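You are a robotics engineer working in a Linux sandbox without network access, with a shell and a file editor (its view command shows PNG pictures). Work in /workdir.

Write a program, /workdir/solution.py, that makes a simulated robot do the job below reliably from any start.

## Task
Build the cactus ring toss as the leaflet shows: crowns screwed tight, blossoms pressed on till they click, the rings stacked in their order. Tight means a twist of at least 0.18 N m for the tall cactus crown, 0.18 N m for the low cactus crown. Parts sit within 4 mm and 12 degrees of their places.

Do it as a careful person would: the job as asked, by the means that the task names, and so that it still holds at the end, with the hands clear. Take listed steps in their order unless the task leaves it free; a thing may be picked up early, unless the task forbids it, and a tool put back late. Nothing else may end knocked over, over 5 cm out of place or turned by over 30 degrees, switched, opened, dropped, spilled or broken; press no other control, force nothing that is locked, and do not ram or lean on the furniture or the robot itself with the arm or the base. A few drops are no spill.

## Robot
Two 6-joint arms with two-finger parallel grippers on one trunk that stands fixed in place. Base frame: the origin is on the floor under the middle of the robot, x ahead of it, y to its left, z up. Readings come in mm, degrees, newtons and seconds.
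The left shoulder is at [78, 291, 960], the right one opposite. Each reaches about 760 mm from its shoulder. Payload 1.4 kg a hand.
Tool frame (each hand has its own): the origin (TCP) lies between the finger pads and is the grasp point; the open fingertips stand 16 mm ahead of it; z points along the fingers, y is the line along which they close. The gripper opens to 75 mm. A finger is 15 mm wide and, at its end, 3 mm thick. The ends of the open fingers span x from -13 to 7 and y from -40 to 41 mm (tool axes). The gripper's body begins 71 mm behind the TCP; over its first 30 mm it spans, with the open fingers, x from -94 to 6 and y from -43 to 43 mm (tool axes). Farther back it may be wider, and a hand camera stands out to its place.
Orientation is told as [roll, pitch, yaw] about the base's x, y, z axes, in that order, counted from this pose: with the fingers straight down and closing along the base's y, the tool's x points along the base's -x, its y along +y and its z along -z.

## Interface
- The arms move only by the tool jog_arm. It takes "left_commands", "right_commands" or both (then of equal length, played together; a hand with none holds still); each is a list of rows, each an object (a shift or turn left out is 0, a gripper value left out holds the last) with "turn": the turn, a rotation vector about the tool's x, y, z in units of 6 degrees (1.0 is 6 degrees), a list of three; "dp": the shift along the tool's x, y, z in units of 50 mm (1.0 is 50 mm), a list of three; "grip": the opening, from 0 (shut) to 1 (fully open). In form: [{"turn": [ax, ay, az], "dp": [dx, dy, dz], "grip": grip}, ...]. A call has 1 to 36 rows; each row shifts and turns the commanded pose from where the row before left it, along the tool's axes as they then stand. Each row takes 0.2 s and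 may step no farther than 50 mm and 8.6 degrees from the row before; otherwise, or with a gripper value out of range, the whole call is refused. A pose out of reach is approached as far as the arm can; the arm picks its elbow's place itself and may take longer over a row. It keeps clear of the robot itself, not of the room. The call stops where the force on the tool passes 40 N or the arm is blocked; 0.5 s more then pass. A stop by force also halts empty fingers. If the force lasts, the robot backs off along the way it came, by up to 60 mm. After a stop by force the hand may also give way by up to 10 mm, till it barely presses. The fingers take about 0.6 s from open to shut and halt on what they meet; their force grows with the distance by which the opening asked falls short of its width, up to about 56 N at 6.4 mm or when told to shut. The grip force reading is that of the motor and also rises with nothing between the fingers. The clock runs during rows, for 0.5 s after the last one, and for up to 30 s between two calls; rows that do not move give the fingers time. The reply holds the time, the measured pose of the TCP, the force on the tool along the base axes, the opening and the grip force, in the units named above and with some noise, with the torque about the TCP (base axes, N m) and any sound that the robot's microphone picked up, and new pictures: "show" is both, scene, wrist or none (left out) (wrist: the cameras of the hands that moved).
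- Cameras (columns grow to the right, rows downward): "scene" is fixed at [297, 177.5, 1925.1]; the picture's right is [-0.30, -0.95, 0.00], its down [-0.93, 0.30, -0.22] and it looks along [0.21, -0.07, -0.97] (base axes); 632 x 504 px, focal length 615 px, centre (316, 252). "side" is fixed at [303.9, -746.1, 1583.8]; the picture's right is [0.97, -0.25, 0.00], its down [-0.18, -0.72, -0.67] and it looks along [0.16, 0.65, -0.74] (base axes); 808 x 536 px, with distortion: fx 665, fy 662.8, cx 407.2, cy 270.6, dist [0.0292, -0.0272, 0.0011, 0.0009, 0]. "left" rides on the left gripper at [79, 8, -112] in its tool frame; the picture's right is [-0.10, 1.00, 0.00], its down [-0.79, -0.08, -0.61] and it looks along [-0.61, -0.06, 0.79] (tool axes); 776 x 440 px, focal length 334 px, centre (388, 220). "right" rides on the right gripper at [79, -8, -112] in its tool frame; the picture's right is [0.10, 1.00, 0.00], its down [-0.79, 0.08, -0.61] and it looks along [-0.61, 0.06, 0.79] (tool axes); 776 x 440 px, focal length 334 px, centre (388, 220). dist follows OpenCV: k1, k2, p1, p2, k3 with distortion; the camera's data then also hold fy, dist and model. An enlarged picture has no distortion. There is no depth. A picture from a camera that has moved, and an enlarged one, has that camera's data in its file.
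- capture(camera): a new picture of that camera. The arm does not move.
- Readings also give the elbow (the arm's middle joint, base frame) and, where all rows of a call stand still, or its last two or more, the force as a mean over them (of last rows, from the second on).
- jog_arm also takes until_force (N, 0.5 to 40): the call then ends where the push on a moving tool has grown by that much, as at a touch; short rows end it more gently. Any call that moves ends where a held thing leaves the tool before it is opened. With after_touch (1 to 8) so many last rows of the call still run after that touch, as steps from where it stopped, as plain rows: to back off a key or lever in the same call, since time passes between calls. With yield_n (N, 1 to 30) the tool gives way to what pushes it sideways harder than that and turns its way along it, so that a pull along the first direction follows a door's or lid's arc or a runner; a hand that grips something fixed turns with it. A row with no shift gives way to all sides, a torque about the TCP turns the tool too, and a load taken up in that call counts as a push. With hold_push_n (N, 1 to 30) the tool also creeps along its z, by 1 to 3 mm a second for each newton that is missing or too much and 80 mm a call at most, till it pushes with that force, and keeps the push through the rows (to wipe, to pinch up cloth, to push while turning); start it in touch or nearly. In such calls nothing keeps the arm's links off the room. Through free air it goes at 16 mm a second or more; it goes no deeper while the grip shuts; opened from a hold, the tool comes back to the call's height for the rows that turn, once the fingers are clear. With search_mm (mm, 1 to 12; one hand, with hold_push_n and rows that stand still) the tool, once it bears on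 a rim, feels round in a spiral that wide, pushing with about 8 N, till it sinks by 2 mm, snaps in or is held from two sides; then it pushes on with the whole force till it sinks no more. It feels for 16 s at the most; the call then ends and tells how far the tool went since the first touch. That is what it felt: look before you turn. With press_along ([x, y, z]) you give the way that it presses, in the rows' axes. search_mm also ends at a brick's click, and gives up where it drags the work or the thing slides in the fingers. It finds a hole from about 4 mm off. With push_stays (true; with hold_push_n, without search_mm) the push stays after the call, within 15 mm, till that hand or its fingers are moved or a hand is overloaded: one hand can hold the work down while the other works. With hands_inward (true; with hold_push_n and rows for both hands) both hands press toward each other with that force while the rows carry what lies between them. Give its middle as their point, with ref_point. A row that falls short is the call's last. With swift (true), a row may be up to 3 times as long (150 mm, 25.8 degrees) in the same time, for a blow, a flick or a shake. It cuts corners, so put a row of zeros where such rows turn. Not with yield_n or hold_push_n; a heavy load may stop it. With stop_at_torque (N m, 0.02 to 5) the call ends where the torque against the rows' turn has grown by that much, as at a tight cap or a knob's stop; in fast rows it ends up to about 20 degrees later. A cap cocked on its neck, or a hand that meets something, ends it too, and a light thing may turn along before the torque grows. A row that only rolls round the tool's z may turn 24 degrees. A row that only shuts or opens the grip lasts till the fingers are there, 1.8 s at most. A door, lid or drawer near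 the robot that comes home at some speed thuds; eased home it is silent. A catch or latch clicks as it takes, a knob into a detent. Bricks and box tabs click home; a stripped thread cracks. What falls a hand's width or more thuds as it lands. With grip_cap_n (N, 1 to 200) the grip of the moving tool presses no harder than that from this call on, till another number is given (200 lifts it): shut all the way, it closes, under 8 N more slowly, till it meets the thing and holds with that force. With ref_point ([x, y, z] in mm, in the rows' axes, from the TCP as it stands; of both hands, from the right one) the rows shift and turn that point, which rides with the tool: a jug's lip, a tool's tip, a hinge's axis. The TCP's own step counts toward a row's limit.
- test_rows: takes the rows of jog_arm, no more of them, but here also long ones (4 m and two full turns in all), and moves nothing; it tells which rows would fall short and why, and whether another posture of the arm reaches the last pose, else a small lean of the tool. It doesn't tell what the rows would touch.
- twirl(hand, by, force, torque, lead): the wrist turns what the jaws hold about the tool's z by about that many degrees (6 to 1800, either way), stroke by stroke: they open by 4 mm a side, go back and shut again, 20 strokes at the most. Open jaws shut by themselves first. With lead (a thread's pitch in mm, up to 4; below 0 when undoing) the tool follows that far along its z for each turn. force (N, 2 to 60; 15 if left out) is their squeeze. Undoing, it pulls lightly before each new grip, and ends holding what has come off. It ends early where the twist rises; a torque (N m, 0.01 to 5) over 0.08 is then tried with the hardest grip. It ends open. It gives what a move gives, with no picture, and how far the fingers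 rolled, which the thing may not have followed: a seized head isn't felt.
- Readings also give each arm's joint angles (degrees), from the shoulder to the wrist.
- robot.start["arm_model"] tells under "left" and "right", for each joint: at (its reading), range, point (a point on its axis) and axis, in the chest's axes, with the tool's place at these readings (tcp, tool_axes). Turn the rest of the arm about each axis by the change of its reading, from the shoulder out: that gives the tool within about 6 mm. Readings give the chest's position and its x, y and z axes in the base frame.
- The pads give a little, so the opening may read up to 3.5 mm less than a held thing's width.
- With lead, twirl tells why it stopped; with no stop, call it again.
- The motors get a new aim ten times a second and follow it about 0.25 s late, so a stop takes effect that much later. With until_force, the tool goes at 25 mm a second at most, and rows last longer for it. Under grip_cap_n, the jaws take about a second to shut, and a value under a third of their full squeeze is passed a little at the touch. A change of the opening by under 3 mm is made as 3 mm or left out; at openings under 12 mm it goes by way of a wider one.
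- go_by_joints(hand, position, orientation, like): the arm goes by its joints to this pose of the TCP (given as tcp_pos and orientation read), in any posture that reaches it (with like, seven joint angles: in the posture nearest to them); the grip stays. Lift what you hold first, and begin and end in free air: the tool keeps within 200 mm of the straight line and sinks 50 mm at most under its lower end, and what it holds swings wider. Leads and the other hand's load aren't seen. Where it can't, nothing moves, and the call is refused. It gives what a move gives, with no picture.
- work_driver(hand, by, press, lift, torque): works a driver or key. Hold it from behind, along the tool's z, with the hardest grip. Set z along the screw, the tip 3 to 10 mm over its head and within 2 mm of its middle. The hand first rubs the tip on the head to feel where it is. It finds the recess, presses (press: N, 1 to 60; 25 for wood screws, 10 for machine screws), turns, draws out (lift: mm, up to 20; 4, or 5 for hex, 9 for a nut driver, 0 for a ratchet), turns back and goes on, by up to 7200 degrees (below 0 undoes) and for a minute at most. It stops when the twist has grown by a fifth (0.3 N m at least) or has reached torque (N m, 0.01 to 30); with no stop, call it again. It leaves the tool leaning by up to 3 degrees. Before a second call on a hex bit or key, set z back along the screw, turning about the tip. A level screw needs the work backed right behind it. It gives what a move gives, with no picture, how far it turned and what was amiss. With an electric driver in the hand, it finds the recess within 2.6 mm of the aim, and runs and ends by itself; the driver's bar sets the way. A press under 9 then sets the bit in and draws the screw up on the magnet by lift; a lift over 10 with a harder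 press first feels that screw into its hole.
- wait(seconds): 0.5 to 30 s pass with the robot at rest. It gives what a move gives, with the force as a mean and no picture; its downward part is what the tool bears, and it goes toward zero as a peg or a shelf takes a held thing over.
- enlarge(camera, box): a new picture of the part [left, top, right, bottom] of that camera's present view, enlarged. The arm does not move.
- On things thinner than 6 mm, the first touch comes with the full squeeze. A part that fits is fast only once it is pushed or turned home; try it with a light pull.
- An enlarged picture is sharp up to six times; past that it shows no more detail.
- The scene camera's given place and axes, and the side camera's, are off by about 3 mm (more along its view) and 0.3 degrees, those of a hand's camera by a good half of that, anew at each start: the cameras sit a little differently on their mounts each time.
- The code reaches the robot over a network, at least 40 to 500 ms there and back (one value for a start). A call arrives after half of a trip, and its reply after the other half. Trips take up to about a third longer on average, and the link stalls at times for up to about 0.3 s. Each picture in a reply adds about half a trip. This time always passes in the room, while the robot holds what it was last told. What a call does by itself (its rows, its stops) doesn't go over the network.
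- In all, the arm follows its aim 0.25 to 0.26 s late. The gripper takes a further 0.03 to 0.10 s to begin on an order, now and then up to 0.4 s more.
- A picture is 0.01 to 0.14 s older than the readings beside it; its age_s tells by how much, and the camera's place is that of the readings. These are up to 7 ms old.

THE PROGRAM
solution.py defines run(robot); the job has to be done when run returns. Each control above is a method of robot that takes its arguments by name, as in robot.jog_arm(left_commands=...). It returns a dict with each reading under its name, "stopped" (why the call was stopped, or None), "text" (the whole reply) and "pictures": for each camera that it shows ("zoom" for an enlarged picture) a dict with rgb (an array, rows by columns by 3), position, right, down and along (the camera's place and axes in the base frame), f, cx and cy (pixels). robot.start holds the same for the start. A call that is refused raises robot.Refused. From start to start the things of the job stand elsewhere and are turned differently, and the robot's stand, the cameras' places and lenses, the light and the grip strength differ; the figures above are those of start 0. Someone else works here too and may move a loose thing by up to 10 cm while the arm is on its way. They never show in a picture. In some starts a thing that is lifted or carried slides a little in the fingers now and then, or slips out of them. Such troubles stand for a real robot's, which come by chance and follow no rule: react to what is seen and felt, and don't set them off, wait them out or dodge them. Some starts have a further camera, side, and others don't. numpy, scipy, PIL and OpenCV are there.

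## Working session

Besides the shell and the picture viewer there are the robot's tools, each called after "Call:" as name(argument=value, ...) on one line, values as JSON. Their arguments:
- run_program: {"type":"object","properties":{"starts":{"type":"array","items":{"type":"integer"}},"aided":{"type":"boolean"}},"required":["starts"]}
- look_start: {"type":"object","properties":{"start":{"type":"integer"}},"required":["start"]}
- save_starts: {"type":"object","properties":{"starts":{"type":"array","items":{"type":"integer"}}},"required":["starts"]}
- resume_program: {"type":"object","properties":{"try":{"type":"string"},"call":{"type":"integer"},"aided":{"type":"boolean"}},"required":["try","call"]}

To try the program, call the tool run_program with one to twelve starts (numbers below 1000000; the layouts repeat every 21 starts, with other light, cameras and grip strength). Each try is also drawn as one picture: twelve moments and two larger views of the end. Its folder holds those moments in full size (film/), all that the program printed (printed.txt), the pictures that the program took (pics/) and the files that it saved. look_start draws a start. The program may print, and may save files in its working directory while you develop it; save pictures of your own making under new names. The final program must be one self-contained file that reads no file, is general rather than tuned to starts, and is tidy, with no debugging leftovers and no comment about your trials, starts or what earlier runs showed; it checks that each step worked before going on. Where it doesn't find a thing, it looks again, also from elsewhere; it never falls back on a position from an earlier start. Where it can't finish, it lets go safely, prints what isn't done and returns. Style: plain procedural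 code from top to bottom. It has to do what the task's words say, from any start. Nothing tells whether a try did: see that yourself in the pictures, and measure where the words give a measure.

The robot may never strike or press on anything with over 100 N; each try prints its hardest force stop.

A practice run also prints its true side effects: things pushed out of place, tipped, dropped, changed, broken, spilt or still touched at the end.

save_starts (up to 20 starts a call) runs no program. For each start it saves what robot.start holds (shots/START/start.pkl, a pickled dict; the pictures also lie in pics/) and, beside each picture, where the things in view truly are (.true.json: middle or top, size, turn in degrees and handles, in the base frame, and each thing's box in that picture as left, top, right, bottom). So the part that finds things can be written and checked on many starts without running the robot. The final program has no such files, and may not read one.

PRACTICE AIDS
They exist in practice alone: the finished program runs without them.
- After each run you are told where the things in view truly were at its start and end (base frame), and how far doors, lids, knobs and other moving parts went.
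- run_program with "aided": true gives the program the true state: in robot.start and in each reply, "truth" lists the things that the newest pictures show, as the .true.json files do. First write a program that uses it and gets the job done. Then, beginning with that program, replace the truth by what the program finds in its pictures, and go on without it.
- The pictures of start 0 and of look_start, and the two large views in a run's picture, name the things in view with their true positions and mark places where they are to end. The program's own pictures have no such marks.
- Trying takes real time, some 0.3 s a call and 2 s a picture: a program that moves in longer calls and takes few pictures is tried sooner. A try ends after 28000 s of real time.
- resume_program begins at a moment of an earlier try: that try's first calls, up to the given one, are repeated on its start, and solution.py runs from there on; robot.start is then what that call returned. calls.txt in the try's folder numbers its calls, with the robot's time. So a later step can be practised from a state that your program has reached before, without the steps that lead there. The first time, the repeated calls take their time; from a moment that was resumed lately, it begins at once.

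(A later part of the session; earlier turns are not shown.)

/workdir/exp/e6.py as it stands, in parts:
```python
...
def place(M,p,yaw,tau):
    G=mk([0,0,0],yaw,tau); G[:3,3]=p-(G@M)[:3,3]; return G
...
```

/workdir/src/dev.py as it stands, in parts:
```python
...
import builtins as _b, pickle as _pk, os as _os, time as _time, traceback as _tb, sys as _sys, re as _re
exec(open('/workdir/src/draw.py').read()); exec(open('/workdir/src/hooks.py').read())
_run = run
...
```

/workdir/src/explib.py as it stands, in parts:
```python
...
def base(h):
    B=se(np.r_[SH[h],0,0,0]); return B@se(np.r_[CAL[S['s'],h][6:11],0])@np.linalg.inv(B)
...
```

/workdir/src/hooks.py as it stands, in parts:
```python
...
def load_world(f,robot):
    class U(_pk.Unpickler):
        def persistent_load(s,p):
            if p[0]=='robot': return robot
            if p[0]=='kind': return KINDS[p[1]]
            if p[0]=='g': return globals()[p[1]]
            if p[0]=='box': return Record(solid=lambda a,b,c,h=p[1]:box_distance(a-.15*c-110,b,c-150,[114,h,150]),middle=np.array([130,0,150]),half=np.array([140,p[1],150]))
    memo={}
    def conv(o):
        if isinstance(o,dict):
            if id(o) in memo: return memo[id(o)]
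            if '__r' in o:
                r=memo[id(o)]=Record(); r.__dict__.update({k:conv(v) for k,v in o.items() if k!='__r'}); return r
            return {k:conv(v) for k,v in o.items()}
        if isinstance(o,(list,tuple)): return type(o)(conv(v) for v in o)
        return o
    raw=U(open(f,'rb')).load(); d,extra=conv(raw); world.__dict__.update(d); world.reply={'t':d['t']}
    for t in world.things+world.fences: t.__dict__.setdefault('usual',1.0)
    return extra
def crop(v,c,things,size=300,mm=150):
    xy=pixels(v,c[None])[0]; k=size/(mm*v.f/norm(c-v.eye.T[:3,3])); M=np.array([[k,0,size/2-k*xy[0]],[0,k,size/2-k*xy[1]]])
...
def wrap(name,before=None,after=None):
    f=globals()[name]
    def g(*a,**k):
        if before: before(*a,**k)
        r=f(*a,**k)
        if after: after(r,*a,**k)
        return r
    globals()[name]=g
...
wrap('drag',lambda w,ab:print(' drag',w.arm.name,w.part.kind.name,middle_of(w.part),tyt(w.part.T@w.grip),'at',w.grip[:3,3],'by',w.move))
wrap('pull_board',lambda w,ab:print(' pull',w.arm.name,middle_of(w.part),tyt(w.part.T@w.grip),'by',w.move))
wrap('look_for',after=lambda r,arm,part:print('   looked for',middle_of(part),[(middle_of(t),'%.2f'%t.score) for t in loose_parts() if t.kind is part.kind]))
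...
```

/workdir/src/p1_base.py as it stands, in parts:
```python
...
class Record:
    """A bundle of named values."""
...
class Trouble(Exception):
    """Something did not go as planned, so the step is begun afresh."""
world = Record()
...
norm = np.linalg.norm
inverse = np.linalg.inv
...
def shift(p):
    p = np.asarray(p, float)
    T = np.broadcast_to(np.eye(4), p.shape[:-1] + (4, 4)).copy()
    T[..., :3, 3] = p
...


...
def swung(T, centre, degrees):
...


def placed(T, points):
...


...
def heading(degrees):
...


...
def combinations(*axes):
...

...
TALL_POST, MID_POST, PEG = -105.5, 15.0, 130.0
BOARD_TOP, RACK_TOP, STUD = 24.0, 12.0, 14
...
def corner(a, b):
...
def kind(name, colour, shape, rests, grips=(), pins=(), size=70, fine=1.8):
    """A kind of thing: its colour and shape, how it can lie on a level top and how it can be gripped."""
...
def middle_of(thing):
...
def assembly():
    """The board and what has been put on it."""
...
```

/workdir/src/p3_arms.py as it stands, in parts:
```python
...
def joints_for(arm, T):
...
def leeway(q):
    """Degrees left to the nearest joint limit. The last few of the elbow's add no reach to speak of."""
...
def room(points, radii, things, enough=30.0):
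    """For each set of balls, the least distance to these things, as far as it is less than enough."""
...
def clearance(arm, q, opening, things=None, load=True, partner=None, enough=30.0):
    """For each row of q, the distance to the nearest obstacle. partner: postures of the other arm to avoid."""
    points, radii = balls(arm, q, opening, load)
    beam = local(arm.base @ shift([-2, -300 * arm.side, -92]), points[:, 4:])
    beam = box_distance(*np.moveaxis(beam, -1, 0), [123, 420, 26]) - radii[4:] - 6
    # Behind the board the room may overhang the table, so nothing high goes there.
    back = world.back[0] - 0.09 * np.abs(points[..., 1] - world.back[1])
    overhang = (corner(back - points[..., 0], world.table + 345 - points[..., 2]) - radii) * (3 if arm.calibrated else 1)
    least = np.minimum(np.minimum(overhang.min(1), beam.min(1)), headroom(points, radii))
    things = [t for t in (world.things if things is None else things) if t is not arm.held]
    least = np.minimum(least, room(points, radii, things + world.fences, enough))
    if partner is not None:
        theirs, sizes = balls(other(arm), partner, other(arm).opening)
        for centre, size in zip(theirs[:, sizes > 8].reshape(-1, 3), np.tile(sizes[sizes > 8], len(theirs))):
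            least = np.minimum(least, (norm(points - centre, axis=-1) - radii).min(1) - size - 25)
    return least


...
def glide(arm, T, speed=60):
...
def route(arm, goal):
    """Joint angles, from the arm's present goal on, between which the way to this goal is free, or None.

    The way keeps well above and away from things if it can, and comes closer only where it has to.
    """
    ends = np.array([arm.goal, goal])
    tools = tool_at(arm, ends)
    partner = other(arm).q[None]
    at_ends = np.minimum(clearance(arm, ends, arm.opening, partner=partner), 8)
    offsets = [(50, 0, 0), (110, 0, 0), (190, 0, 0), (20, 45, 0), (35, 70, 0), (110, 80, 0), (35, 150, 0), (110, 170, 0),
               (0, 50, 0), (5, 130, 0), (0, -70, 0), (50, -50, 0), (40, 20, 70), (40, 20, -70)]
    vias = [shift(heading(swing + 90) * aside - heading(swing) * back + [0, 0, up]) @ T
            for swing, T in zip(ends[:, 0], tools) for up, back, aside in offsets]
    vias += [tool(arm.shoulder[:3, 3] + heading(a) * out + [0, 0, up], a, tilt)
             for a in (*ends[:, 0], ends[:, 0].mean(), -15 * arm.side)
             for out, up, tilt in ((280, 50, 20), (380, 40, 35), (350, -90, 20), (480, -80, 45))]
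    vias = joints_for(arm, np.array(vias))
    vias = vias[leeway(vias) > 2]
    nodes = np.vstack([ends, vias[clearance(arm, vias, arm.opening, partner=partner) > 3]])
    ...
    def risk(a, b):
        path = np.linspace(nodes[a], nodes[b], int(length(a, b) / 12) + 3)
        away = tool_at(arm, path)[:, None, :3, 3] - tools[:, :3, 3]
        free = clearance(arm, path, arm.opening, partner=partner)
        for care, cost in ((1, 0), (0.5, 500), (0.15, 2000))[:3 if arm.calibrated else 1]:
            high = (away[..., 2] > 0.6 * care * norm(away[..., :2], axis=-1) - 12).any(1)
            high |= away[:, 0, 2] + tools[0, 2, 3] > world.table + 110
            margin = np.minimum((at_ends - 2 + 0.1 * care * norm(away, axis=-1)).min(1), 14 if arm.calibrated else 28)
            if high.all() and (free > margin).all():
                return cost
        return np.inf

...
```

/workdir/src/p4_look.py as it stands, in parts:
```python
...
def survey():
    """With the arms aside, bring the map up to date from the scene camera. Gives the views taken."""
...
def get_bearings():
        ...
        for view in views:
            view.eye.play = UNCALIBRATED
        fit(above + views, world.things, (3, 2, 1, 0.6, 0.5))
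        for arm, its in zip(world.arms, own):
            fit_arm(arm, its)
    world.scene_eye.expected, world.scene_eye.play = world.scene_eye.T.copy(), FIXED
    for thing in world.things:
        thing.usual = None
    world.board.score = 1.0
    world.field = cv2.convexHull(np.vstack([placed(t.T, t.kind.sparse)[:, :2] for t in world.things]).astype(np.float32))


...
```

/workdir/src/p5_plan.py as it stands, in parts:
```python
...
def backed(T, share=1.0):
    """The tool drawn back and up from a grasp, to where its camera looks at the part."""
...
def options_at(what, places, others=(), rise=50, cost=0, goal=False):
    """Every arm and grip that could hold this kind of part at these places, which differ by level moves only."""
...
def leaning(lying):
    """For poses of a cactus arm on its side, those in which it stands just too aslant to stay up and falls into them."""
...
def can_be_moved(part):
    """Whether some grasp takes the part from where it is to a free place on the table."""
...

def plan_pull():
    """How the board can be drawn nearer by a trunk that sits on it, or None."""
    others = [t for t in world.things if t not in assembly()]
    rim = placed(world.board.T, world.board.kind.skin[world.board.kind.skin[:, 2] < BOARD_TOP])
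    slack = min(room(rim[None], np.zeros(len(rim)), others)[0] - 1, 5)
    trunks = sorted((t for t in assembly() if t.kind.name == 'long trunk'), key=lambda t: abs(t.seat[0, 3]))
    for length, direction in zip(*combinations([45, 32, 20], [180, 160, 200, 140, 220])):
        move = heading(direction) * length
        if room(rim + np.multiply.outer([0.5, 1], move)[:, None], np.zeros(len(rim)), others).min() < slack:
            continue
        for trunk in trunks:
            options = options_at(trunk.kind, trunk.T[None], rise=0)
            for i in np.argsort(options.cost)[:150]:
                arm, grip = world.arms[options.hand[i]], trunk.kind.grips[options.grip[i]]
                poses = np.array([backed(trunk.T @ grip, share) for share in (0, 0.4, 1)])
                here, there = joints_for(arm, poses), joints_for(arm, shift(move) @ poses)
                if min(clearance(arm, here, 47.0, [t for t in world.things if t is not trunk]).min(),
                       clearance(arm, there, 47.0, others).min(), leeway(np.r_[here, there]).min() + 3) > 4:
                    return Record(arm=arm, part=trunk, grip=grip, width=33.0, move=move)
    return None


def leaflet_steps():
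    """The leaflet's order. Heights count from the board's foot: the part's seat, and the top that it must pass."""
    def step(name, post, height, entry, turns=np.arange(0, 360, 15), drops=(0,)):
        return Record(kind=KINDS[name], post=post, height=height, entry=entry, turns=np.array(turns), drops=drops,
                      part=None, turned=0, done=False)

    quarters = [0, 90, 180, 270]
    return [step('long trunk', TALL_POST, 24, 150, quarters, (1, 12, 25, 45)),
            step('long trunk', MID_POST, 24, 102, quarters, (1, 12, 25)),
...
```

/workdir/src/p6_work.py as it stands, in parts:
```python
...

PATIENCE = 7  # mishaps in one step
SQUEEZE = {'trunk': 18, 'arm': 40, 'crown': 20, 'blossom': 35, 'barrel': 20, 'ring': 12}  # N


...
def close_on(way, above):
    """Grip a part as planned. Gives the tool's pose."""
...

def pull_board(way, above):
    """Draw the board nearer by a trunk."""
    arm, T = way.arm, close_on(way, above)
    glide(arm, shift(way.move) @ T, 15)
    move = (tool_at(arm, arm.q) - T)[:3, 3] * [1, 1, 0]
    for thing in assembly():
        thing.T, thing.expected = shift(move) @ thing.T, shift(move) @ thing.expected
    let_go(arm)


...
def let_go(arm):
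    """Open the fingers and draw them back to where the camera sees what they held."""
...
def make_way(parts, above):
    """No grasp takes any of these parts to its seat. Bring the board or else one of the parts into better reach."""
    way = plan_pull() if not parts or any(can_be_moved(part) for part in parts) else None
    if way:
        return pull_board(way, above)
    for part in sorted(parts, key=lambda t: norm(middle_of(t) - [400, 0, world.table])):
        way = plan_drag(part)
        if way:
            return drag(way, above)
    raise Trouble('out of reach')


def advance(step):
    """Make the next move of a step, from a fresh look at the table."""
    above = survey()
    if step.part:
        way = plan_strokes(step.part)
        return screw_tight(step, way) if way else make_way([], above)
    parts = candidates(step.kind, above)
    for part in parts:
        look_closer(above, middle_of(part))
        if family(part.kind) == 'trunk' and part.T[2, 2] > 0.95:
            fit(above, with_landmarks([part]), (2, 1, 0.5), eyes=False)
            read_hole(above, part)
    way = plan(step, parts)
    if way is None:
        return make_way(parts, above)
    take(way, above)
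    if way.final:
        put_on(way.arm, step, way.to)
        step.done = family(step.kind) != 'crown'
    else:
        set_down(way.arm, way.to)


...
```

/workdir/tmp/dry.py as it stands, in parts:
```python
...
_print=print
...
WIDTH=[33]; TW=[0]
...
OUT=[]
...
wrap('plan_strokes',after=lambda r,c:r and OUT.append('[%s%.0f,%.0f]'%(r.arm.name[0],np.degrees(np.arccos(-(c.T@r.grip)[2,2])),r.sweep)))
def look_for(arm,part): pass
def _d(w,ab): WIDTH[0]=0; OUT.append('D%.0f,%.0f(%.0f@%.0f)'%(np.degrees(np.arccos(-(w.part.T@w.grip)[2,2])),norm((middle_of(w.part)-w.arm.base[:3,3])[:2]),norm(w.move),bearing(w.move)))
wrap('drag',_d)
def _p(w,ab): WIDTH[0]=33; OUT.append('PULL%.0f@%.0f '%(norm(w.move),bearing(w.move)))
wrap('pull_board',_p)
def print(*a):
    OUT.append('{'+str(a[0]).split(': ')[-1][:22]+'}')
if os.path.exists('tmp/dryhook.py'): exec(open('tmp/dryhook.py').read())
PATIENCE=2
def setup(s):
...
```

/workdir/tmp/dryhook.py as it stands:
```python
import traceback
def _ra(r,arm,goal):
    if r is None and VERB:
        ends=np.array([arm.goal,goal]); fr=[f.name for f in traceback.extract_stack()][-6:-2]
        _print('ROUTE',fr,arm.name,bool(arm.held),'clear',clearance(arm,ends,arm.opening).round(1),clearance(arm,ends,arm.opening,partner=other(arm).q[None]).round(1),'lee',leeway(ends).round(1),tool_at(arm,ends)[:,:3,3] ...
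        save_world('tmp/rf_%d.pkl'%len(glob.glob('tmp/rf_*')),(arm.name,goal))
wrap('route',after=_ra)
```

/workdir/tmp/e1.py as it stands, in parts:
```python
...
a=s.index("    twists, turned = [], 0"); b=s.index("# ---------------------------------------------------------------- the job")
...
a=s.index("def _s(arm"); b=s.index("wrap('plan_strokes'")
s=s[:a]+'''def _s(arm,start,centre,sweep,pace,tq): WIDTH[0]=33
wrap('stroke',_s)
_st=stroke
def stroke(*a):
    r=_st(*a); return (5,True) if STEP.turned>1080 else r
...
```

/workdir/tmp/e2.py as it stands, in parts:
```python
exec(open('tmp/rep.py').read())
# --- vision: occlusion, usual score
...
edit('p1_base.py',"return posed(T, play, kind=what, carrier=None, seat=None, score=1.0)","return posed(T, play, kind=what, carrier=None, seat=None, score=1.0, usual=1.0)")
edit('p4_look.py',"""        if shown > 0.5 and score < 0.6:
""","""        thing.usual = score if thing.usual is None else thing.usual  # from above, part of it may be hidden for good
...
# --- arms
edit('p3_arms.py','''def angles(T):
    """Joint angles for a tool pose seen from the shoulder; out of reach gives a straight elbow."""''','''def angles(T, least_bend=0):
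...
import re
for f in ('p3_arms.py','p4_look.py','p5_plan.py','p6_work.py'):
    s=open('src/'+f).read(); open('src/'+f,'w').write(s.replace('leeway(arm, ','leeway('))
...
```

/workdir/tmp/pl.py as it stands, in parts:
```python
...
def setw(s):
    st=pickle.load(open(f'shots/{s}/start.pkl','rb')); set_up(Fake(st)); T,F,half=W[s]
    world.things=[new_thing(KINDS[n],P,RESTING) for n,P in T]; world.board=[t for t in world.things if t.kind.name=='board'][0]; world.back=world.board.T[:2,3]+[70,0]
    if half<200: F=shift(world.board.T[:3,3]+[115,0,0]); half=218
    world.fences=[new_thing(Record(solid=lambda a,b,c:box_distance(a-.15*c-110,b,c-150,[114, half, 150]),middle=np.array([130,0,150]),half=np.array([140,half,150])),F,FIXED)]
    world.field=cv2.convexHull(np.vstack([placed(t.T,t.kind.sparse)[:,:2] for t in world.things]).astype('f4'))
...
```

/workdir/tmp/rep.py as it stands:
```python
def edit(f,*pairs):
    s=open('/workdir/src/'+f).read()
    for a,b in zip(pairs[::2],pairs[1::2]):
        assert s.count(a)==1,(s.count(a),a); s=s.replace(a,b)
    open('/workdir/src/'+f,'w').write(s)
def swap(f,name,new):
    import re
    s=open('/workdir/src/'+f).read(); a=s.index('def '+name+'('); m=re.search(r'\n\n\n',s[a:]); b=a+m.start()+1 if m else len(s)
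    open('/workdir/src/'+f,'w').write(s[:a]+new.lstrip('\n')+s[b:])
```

```bash
cd /workdir && rm tmp/rf_*; cat > tmp/e3.py <<'E'
exec(open('tmp/rep.py').read())
edit('p3_arms.py',
"    at_ends = np.minimum(clearance(arm, ends, arm.opening, partner=partner), 8)\n","    at_ends = clearance(arm, ends, arm.opening, partner=partner)\n",
"""            margin = np.minimum((at_ends - 2 + 0.1 * care * norm(away, axis=-1)).min(1), 14 if arm.calibrated else 28)
            if high.all() and (free > margin).all():""",
"""            margin = (np.minimum(at_ends, 3 + 5 * care) - 2 + 0.1 * care * norm(away, axis=-1)).min(1)
            if high.all() and (free > np.minimum(margin, 14 if arm.calibrated else 28)).all():""",
"(0, 50, 0), (5, 130, 0),","(0, 50, 0), (5, 130, 0), (-15, 80, 0),")
swap('p5_plan.py','plan_pull','''
def plan_pull():
    """How the board can be drawn nearer by a trunk or the barrel that sits on it, or None."""
    board = world.board
    others = [t for t in world.things if t not in assembly()]
    rim = placed(board.T, board.kind.skin[board.kind.skin[:, 2] < BOARD_TOP])
    slack = min(room(rim[None], np.zeros(len(rim)), others)[0] - 1, 5)
    handles = [t for t in assembly() if t.kind.name in ('long trunk', 'barrel')]
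    for handle in sorted(handles, key=lambda t: abs(t.seat[0, 3])):
        lever, grips = (handle.T - board.T)[:3, 3], []
        options = options_at(handle.kind, handle.T[None], rise=0)
        for i in np.argsort(options.cost)[:100]:
            arm, grip = world.arms[options.hand[i]], handle.kind.grips[options.grip[i]]
            poses = np.array([backed(handle.T @ grip, share) for share in (0, 0.4, 1)])
            if clearance(arm, joints_for(arm, poses), 53.0, [t for t in world.things if t is not handle]).min() > 4:
                grips.append((arm, grip, poses))
        for length, direction in zip(*combinations([40, 30, 20], [180, 160, 200, 140, 220])):
            move = heading(direction) * length
            # Pulled off its middle, the board swings round as well.
            swing = np.degrees(np.cross(lever, move)[2] / (110 ** 2 + lever @ lever))
            motion = shift(move) @ swung(np.eye(4), handle.T[:3, 3], swing)
            swept = np.array([placed(motion, rim), (rim + placed(motion, rim)) / 2])
            if room(swept, np.zeros(len(rim)), others).min() < slack or norm((motion @ board.T)[:3, 3] - world.home) > 45:
                continue
            for arm, grip, poses in grips:
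                q = joints_for(arm, np.r_[poses, shift(move) @ poses])
                if min(clearance(arm, q, 53.0, others).min(), leeway(q).min() + 3) > 4:
                    return Record(arm=arm, part=handle, grip=grip, width=handle.kind.widths[0], move=move, motion=motion)
    return None
''')
swap('p6_work.py','pull_board','''
def pull_board(way, above):
    """Draw the board nearer by a part that sits on it."""
    T = close_on(way, above)
    glide(way.arm, shift(way.move) @ T, 15)
    for thing in assembly():
        thing.T, thing.expected = way.motion @ thing.T, way.motion @ thing.expected
    let_go(way.arm)
''')
edit('p4_look.py',"    world.board.score = 1.0\n","    world.board.score, world.home = 1.0, world.board.T[:3, 3].copy()\n")
E
python tmp/e3.py && python - <<'E'
s=open('/workdir/src/hooks.py').read()
s=s.replace("    for t in world.things+world.fences: t.__dict__.setdefault('usual',1.0)\n","    for t in world.things+world.fences: t.__dict__.setdefault('usual',1.0)\n    if 'home' not in d: world.home=world.board.T[:3,3].copy()\n")
open('/workdir/src/hooks.py','w').write(s)
s=open('/workdir/tmp/pl.py').read()
s=s.replace("world.back=world.board.T[:2,3]+[70,0]\n","world.back=world.board.T[:2,3]+[70,0]; world.home=world.board.T[:3,3].copy()\n")
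open('/workdir/tmp/pl.py','w').write(s)
s=open('/workdir/tmp/dry.py').read()
s=s.replace("def _p(w,ab): WIDTH[0]=33;","def _p(w,ab): WIDTH[0]=w.width;")
s=s.replace("wrap('drag',_d)\n","wrap('drag',_d)\n_adv=advance\ndef advance(st):\n    if len([o for o in OUT if o[0]=='D'])>12: raise Trouble('many drags')\n    _adv(st)\n")
open('/workdir/tmp/dry.py','w').write(s)
E
(timeout 400 python tmp/dry.py -v 4 8 6 > tmp/dA.txt 2>&1 & timeout 400 python tmp/dry.py -v 11 15 16 17 13 > tmp/dB.txt 2>&1; wait); cat tmp/dA.txt tmp/dB.txt
```

```text
4 * 684  0:l49/48v12 1:l50/48 2:l18>l18/72 3:l1/90 4:l49/48 5:D65,739(105@165)D55,638(105@-150)l11>l54>l51/54 6:l1/90[l60,80] 7:r30>l30/60[l90,45] 8:l47/48 9:l47/48 10:r55/54 11:D65,695(105@-165)PULL40@180 r48/48v9 12:r48/48v9 13:r48/48v9 14:r48/48v9 | sim 1683s cpu 44s
8  678  0:l60/60 1:l48>r42/42 2:l55/54 3:r54>r43/42 4:l54/54v25 5:l54>l26>l26>l26>l26>l26>l26>l26>l26>l26>l26>l26>l26>l26>l26>l26>l26>l26>l26>l26>FAIL 6:r24/66[l66,70] 7:l15/90[r72,35] 8:D35,493(30@0)D45,521(30@0)D45,548(30@-135)D45,521(30@0)D45,549(30@150)D45,530(30@105)D45,535(30@90)D45,548(30@-135)D35,519(30@0)D45,546(30@105)D45,553(30@-135)D45,524(30@0)D45,551(30@-135){many drags}{many drags}{many drags}FAIL 9:{many drags}{many drags}{many drags}FAIL 10:{many drags}{many drags}{many drags}FAIL 11:{many drags}{many drags}{many drags}FAIL 12:{many drags}{many drags}{many drags}FAIL 13:{many drags}{many drags}{many drags}FAIL 14:{many drags}{many drags}{many drags}FAIL | sim 2063s cpu 102s
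6 * 585  0:l54/54 1:r48/48 2:l6>l24/36v15 3:l5>l54>l32/42 4:l35/36 5:D65,742(105@165)D55,647(105@150)l36>l18/72 6:l18/72[l42,80] 7:r28>l30/60[l78,40] 8:l48/48 9:l48/48 10:r49/48 11:r48/48v9 12:r36/36v9 13:r30/30v9 14:r48/48v9 | sim 1667s cpu 49s
ROUTE ['take', 'close_on', 'approach', 'travel'] left False clear [30.  11.9] [30.  11.9] lee [ 9.9 23.5] [[ 215.  549. 1028.]
 [ 676.  331.  801.]] ['y55 t10 s-0', 'y40 t44 s0']
ROUTE ['take', 'close_on', 'approach', 'travel'] left False clear [30.  11.9] [30.  11.9] lee [ 9.9 23.5] [[ 215.  549. 1028.]
 [ 676.  331.  801.]] ['y55 t10 s-0', 'y40 t44 s0']
11  532  0:l54/54 1:l42/42 2:l14>l30/60 3:l2>l18/72 4:l30/30v12 5:D60,730(105@165)l44>{no free way for the le}l44>{no free way for the le}l44>l18/72 6:l30/60[l36,85] 7:l24>l30/60[l84,45] 8:l30/30 9:l30/30 10:r42/42 11:r42/42v9 12:r42/42v9 13:r36/36v9 14:l36/36v9 | sim 1566s cpu 68s
15 * 561  0:r55/54 1:D65,697(105@180)r42/42 2:l28/42 3:l5/48 4:l36/36 5:l15>r54>l18/30 6:r23/66[l36,80] 7:r19>l24/66[l48,30] 8:l48/48 9:l48/48 10:r57/54 11:r48/48v9 12:r35/36v9 13:r30/30v9 14:r30/30v9 | sim 1603s cpu 36s
16 * 474  0:l50/48v12 1:l37/36 2:r12>l18/72 3:r11>l48>l41>l11/6 4:l29/30 5:D50,663(105@120)D55,642(105@165)l36>l18/72 6:r30/60[l36,85] 7:l31>l30/60[l36,30] 8:l29/30 9:l29/30 10:l13/12 11:r48/48v9 12:r36/36v9 13:r37/36v9 14:r30/30 | sim 1727s cpu 78s
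17 * 590  0:r54/54 1:r41/42 2:l0/90 3:l33>l18/72 4:r47/48 5:D55,669(75@180)l35>l18/72 6:r18>l30/60[l42,70] 7:r30/60[r42,30] 8:l47/48 9:r48/48 10:r49/48 11:r48/48v9 12:r36/36v9 13:r48/48v9 14:r48/48v9 | sim 1622s cpu 33s
13  566  0:r54/54 1:r48/48 2:l6>r18/72 3:l16>r18/72 4:r48/48 5:D55,665(105@165)l24>l18/72 6:l12/78[l36,85] 7:r15/90[l84,45] 8:l48/48 9:l48/48 10:r48/48 11:r48/48v9 12:r48/48v9 13:r42/42v9 14:r36/36v9 | sim 1576s cpu 32s
```

```bash
cd /workdir; cat > tmp/d7.py <<'E'
exec(open('tmp/d5.py').read().split("if __name__=='__main__':\n  for s in (")[0])
for s in range(20):
    r=setup(s); P=placed(world.board.T,np.array([[p,0,0] for p in (TALL_POST,MID_POST,PEG)]))
    _print(s,r,world.board.T[:2,3],np.min([norm((P-a.base[:3,3])[:,:2],axis=1) for a in world.arms],axis=0).round())
E
python tmp/d7.py
```

```text
0 True [690.9  38.5] [651. 665. 631.]
1 True [569.9  26.4] [526. 576. 534.]
2 True [609.4 -24.7] [593. 602. 564.]
3 True [612.1  35.3] [580. 613. 564.]
4 True [700.8  99.5] [643. 673. 687.]
5 True [617.2 -74.8] [618. 582. 551.]
6 True [584.6  53. ] [550. 593. 568.]
7 True [528.3  95.6] [485. 519. 536.]
8 False [ 678. -100.] [686. 645. 620.]
9 False [607.  31.] [583. 615. 568.]
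10 True [525.7  13.2] [509. 563. 510.]
11 False [532.  68.] [490. 532. 527.]
12 True [523.4  45.4] [485. 541. 510.]
13 False [566.  11.] [531. 587. 546.]
14 True [ 503.7 -133.8] [517. 471. 453.]
15 True [560.7  25.5] [509. 560. 546.]
16 True [474.3 137.8] [410. 444. 501.]
17 True [589.8 -82.8] [577. 570. 537.]
18 False [564.  32.] [530. 578. 543.]
19 False [615. -86.] [627. 589. 555.]
```

View /workdir/start0/pics/000_side.png

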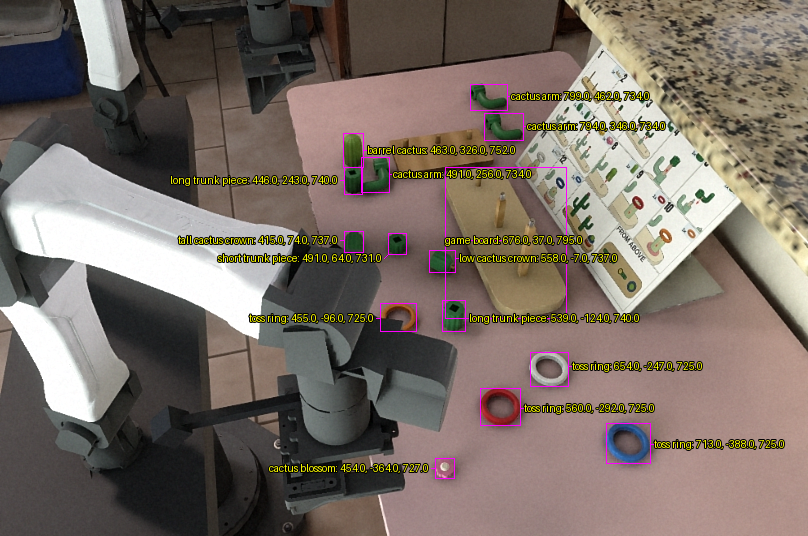

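```bash
cd /workdir && rm -f tmp/rf_*; cat > tmp/e4.py <<'E'
exec(open('tmp/rep.py').read())
edit('p3_arms.py',
"""    overhang = (corner(back - points[..., 0], world.table + 345 - points[..., 2]) - radii) * (3 if arm.calibrated else 1)
""","""    overhang = corner(back + 3 - points[..., 0], world.table + 348 - points[..., 2]) - radii
    if partner is not None and arm.calibrated:
        overhang *= 3  # it is reckoned with room to spare, so a way past it needs no further margin
""")
edit('p6_work.py',
"""    way = plan_pull() if not parts or any(can_be_moved(part) for part in parts) else None
    if way:
        return pull_board(way, above)
    for part in sorted(parts, key=lambda t: norm(middle_of(t) - [400, 0, world.table])):
""","""    stuck = [part for part in parts if not can_be_moved(part)]
    way = plan_pull() if not parts or stuck != parts else None
    if way:
        return pull_board(way, above)
    for part in sorted(stuck, key=lambda t: norm(middle_of(t) - [400, 0, world.table])):
""",
"""    above = survey()
    if step.part:
""","""    above = survey()
    posts = placed(world.board.T, np.outer([TALL_POST, MID_POST, PEG], [1, 0, 0]))
    reach = np.min([norm((posts - arm.base[:3, 3])[:, :2], axis=1) for arm in world.arms], axis=0)
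    way = plan_pull() if reach.max() > FAR and len(assembly()) > 2 else None
    if way:
        return pull_board(way, above)
    if step.part:
""",
"PATIENCE = 7  # mishaps in one step\n","PATIENCE = 7  # mishaps in one step\nFAR = 660  # a post farther than this from both shoulders is hard to work on\n")
E
python tmp/e4.py; python - <<'E'
s=open('/workdir/tmp/dry.py').read()
s=s.replace("def look_for(arm,part): pass\n","""def look_for(arm,part): pass
_sd=set_down
def set_down(arm,place):
    p=arm.held; _sd(arm,place)
    if p.kind.name=='cactus arm' and .1<abs(place[2,1])<.2:
        side=np.sign(place[2,1]); R=p.kind.rests[int(side<0)]; p.T=place@inverse(leaning(R[None])[0])@R; p.expected=p.T.copy(); OUT.append('T')
""")
open('/workdir/tmp/dry.py','w').write(s)
E
(timeout 400 python tmp/dry.py -v 8 0 4 18 > tmp/dA.txt 2>&1 & timeout 400 python tmp/dry.py -v 11 19 2 3 7 > tmp/dB.txt 2>&1; wait); cat tmp/dA.txt tmp/dB.txt
```

```text
8  634  0:l60/60 1:l48>r42/42 2:PULL30@160 PULL30@180 l43/42 3:r54>Tr18/72 4:r48/48 5:D65,647(105@105)l57>Tl12/78 6:r12/78[l54,75] 7:l15/90[r66,35] 8:l48/48 9:r48/48 10:r48/48 11:D65,709(105@165)r48/48v9 12:r48/48v9 13:r48/48v9 14:r48/48v9 | sim 1677s cpu 30s
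0 * 654  0:r54/54 1:l50/48 2:PULL40@160 l54>Tl18/72 3:D65,735(105@120)D60,695(105@180)l30>r54>Tr18/72 4:r47/48 5:D65,757(105@-165)D60,652(75@-165)l30>r54>Tr18/72 6:l30/60[r54,75] 7:r19>l30/60[r84,40] 8:r47/48 9:l48/48 10:l44/42 11:r6>l48/48v9 12:l47/48v9 13:r30>l48/48v9 14:r48>l48/48v9 | sim 1956s cpu 52s
4 * 659  0:l49/48v12 1:l50/48 2:PULL20@160 PULL30@140 l18>l30/60 3:l1/90 4:PULL30@-140 l37/36 5:D60,739(105@165)D45,638(75@-165)l30>r54>Tr8/90 6:l1/90[l42,90] 7:r30>l30/60[l78,40] 8:l41/42 9:l47/48 10:r55/54 11:D65,695(105@-165)r48/48v9 12:r48/48v9 13:r48/48v9 14:r48/48v9 | sim 1776s cpu 48s
18  564  0:r54/54 1:r42/42 2:l31>l18/72 3:l18>r30/60 4:l30/30 5:D50,480(50@165)l12/78 6:r24/66[l42,80] 7:l48/48[l48,30] 8:l48/48 9:r48/48 10:r42/42 11:r48/48v9 12:r36/36v9 13:r30/30v9 14:r42/42v9 | sim 1566s cpu 39s
11  532  0:l54/54 1:l42/42 2:l14>l30/60 3:l2>l18/72 4:l30/30v12 5:D60,730(105@165)l44>l18/72 6:l30/60[l36,85] 7:l24>l30/60[l84,45] 8:l30/30 9:l30/30 10:r42/42 11:r42/42v9 12:r42/42v9 13:r36/36v9 14:l36/36v9 | sim 1569s cpu 45s
19  615  0:l54/54 1:D65,714(105@120)l54/54 2:l18>r18/72 3:l40/66 4:r48/48 5:r18>l18/72 6:r30/60[l54,75] 7:r18>l30/60[r42,30] 8:l48/48 9:r36/36 10:r42/42 11:D65,728(75@165)r48/48v9 12:r36/36v9 13:r48/48v9 14:r42/42v9 | sim 1673s cpu 32s
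2 * 609  0:r54/54 1:r41/42 2:l62/36 3:r11>r54>Tr30/60 4:r51/54 5:l34>l54>Tl12/78 6:r12/78[l48,80] 7:r5>l30/60[l90,45] 8:l48/48 9:l48/48 10:r47/48 11:r42/42v9 12:r48/48v9 13:r48/48v9 14:r36/36v9 | sim 1580s cpu 31s
3 * 612  0:l48/48v12 1:r41/42 2:l37>l18/72 3:l24/66 4:l36/36 5:l54>Tl18/72 6:r24/66[l42,75] 7:l18/72[l78,40] 8:l48/48 9:l48/48 10:r43/42 11:r31/30v9 12:r30/30v9 13:r30/30v9 14:r48/48v9 | sim 1502s cpu 29s
7 * 528  0:l53/54 1:l43/42 2:l40/36 3:l35>l12/78 4:l53/54v25 5:l9>r54>Tr12/78 6:r1/90[l36,85] 7:l16>l30/60[l42,30] 8:l30/30 9:r48/48 10:r38/36 11:r36/36v9 12:r29/30v9 13:r48/48v9 14:r30/30 | sim 1585s cpu 50s
```

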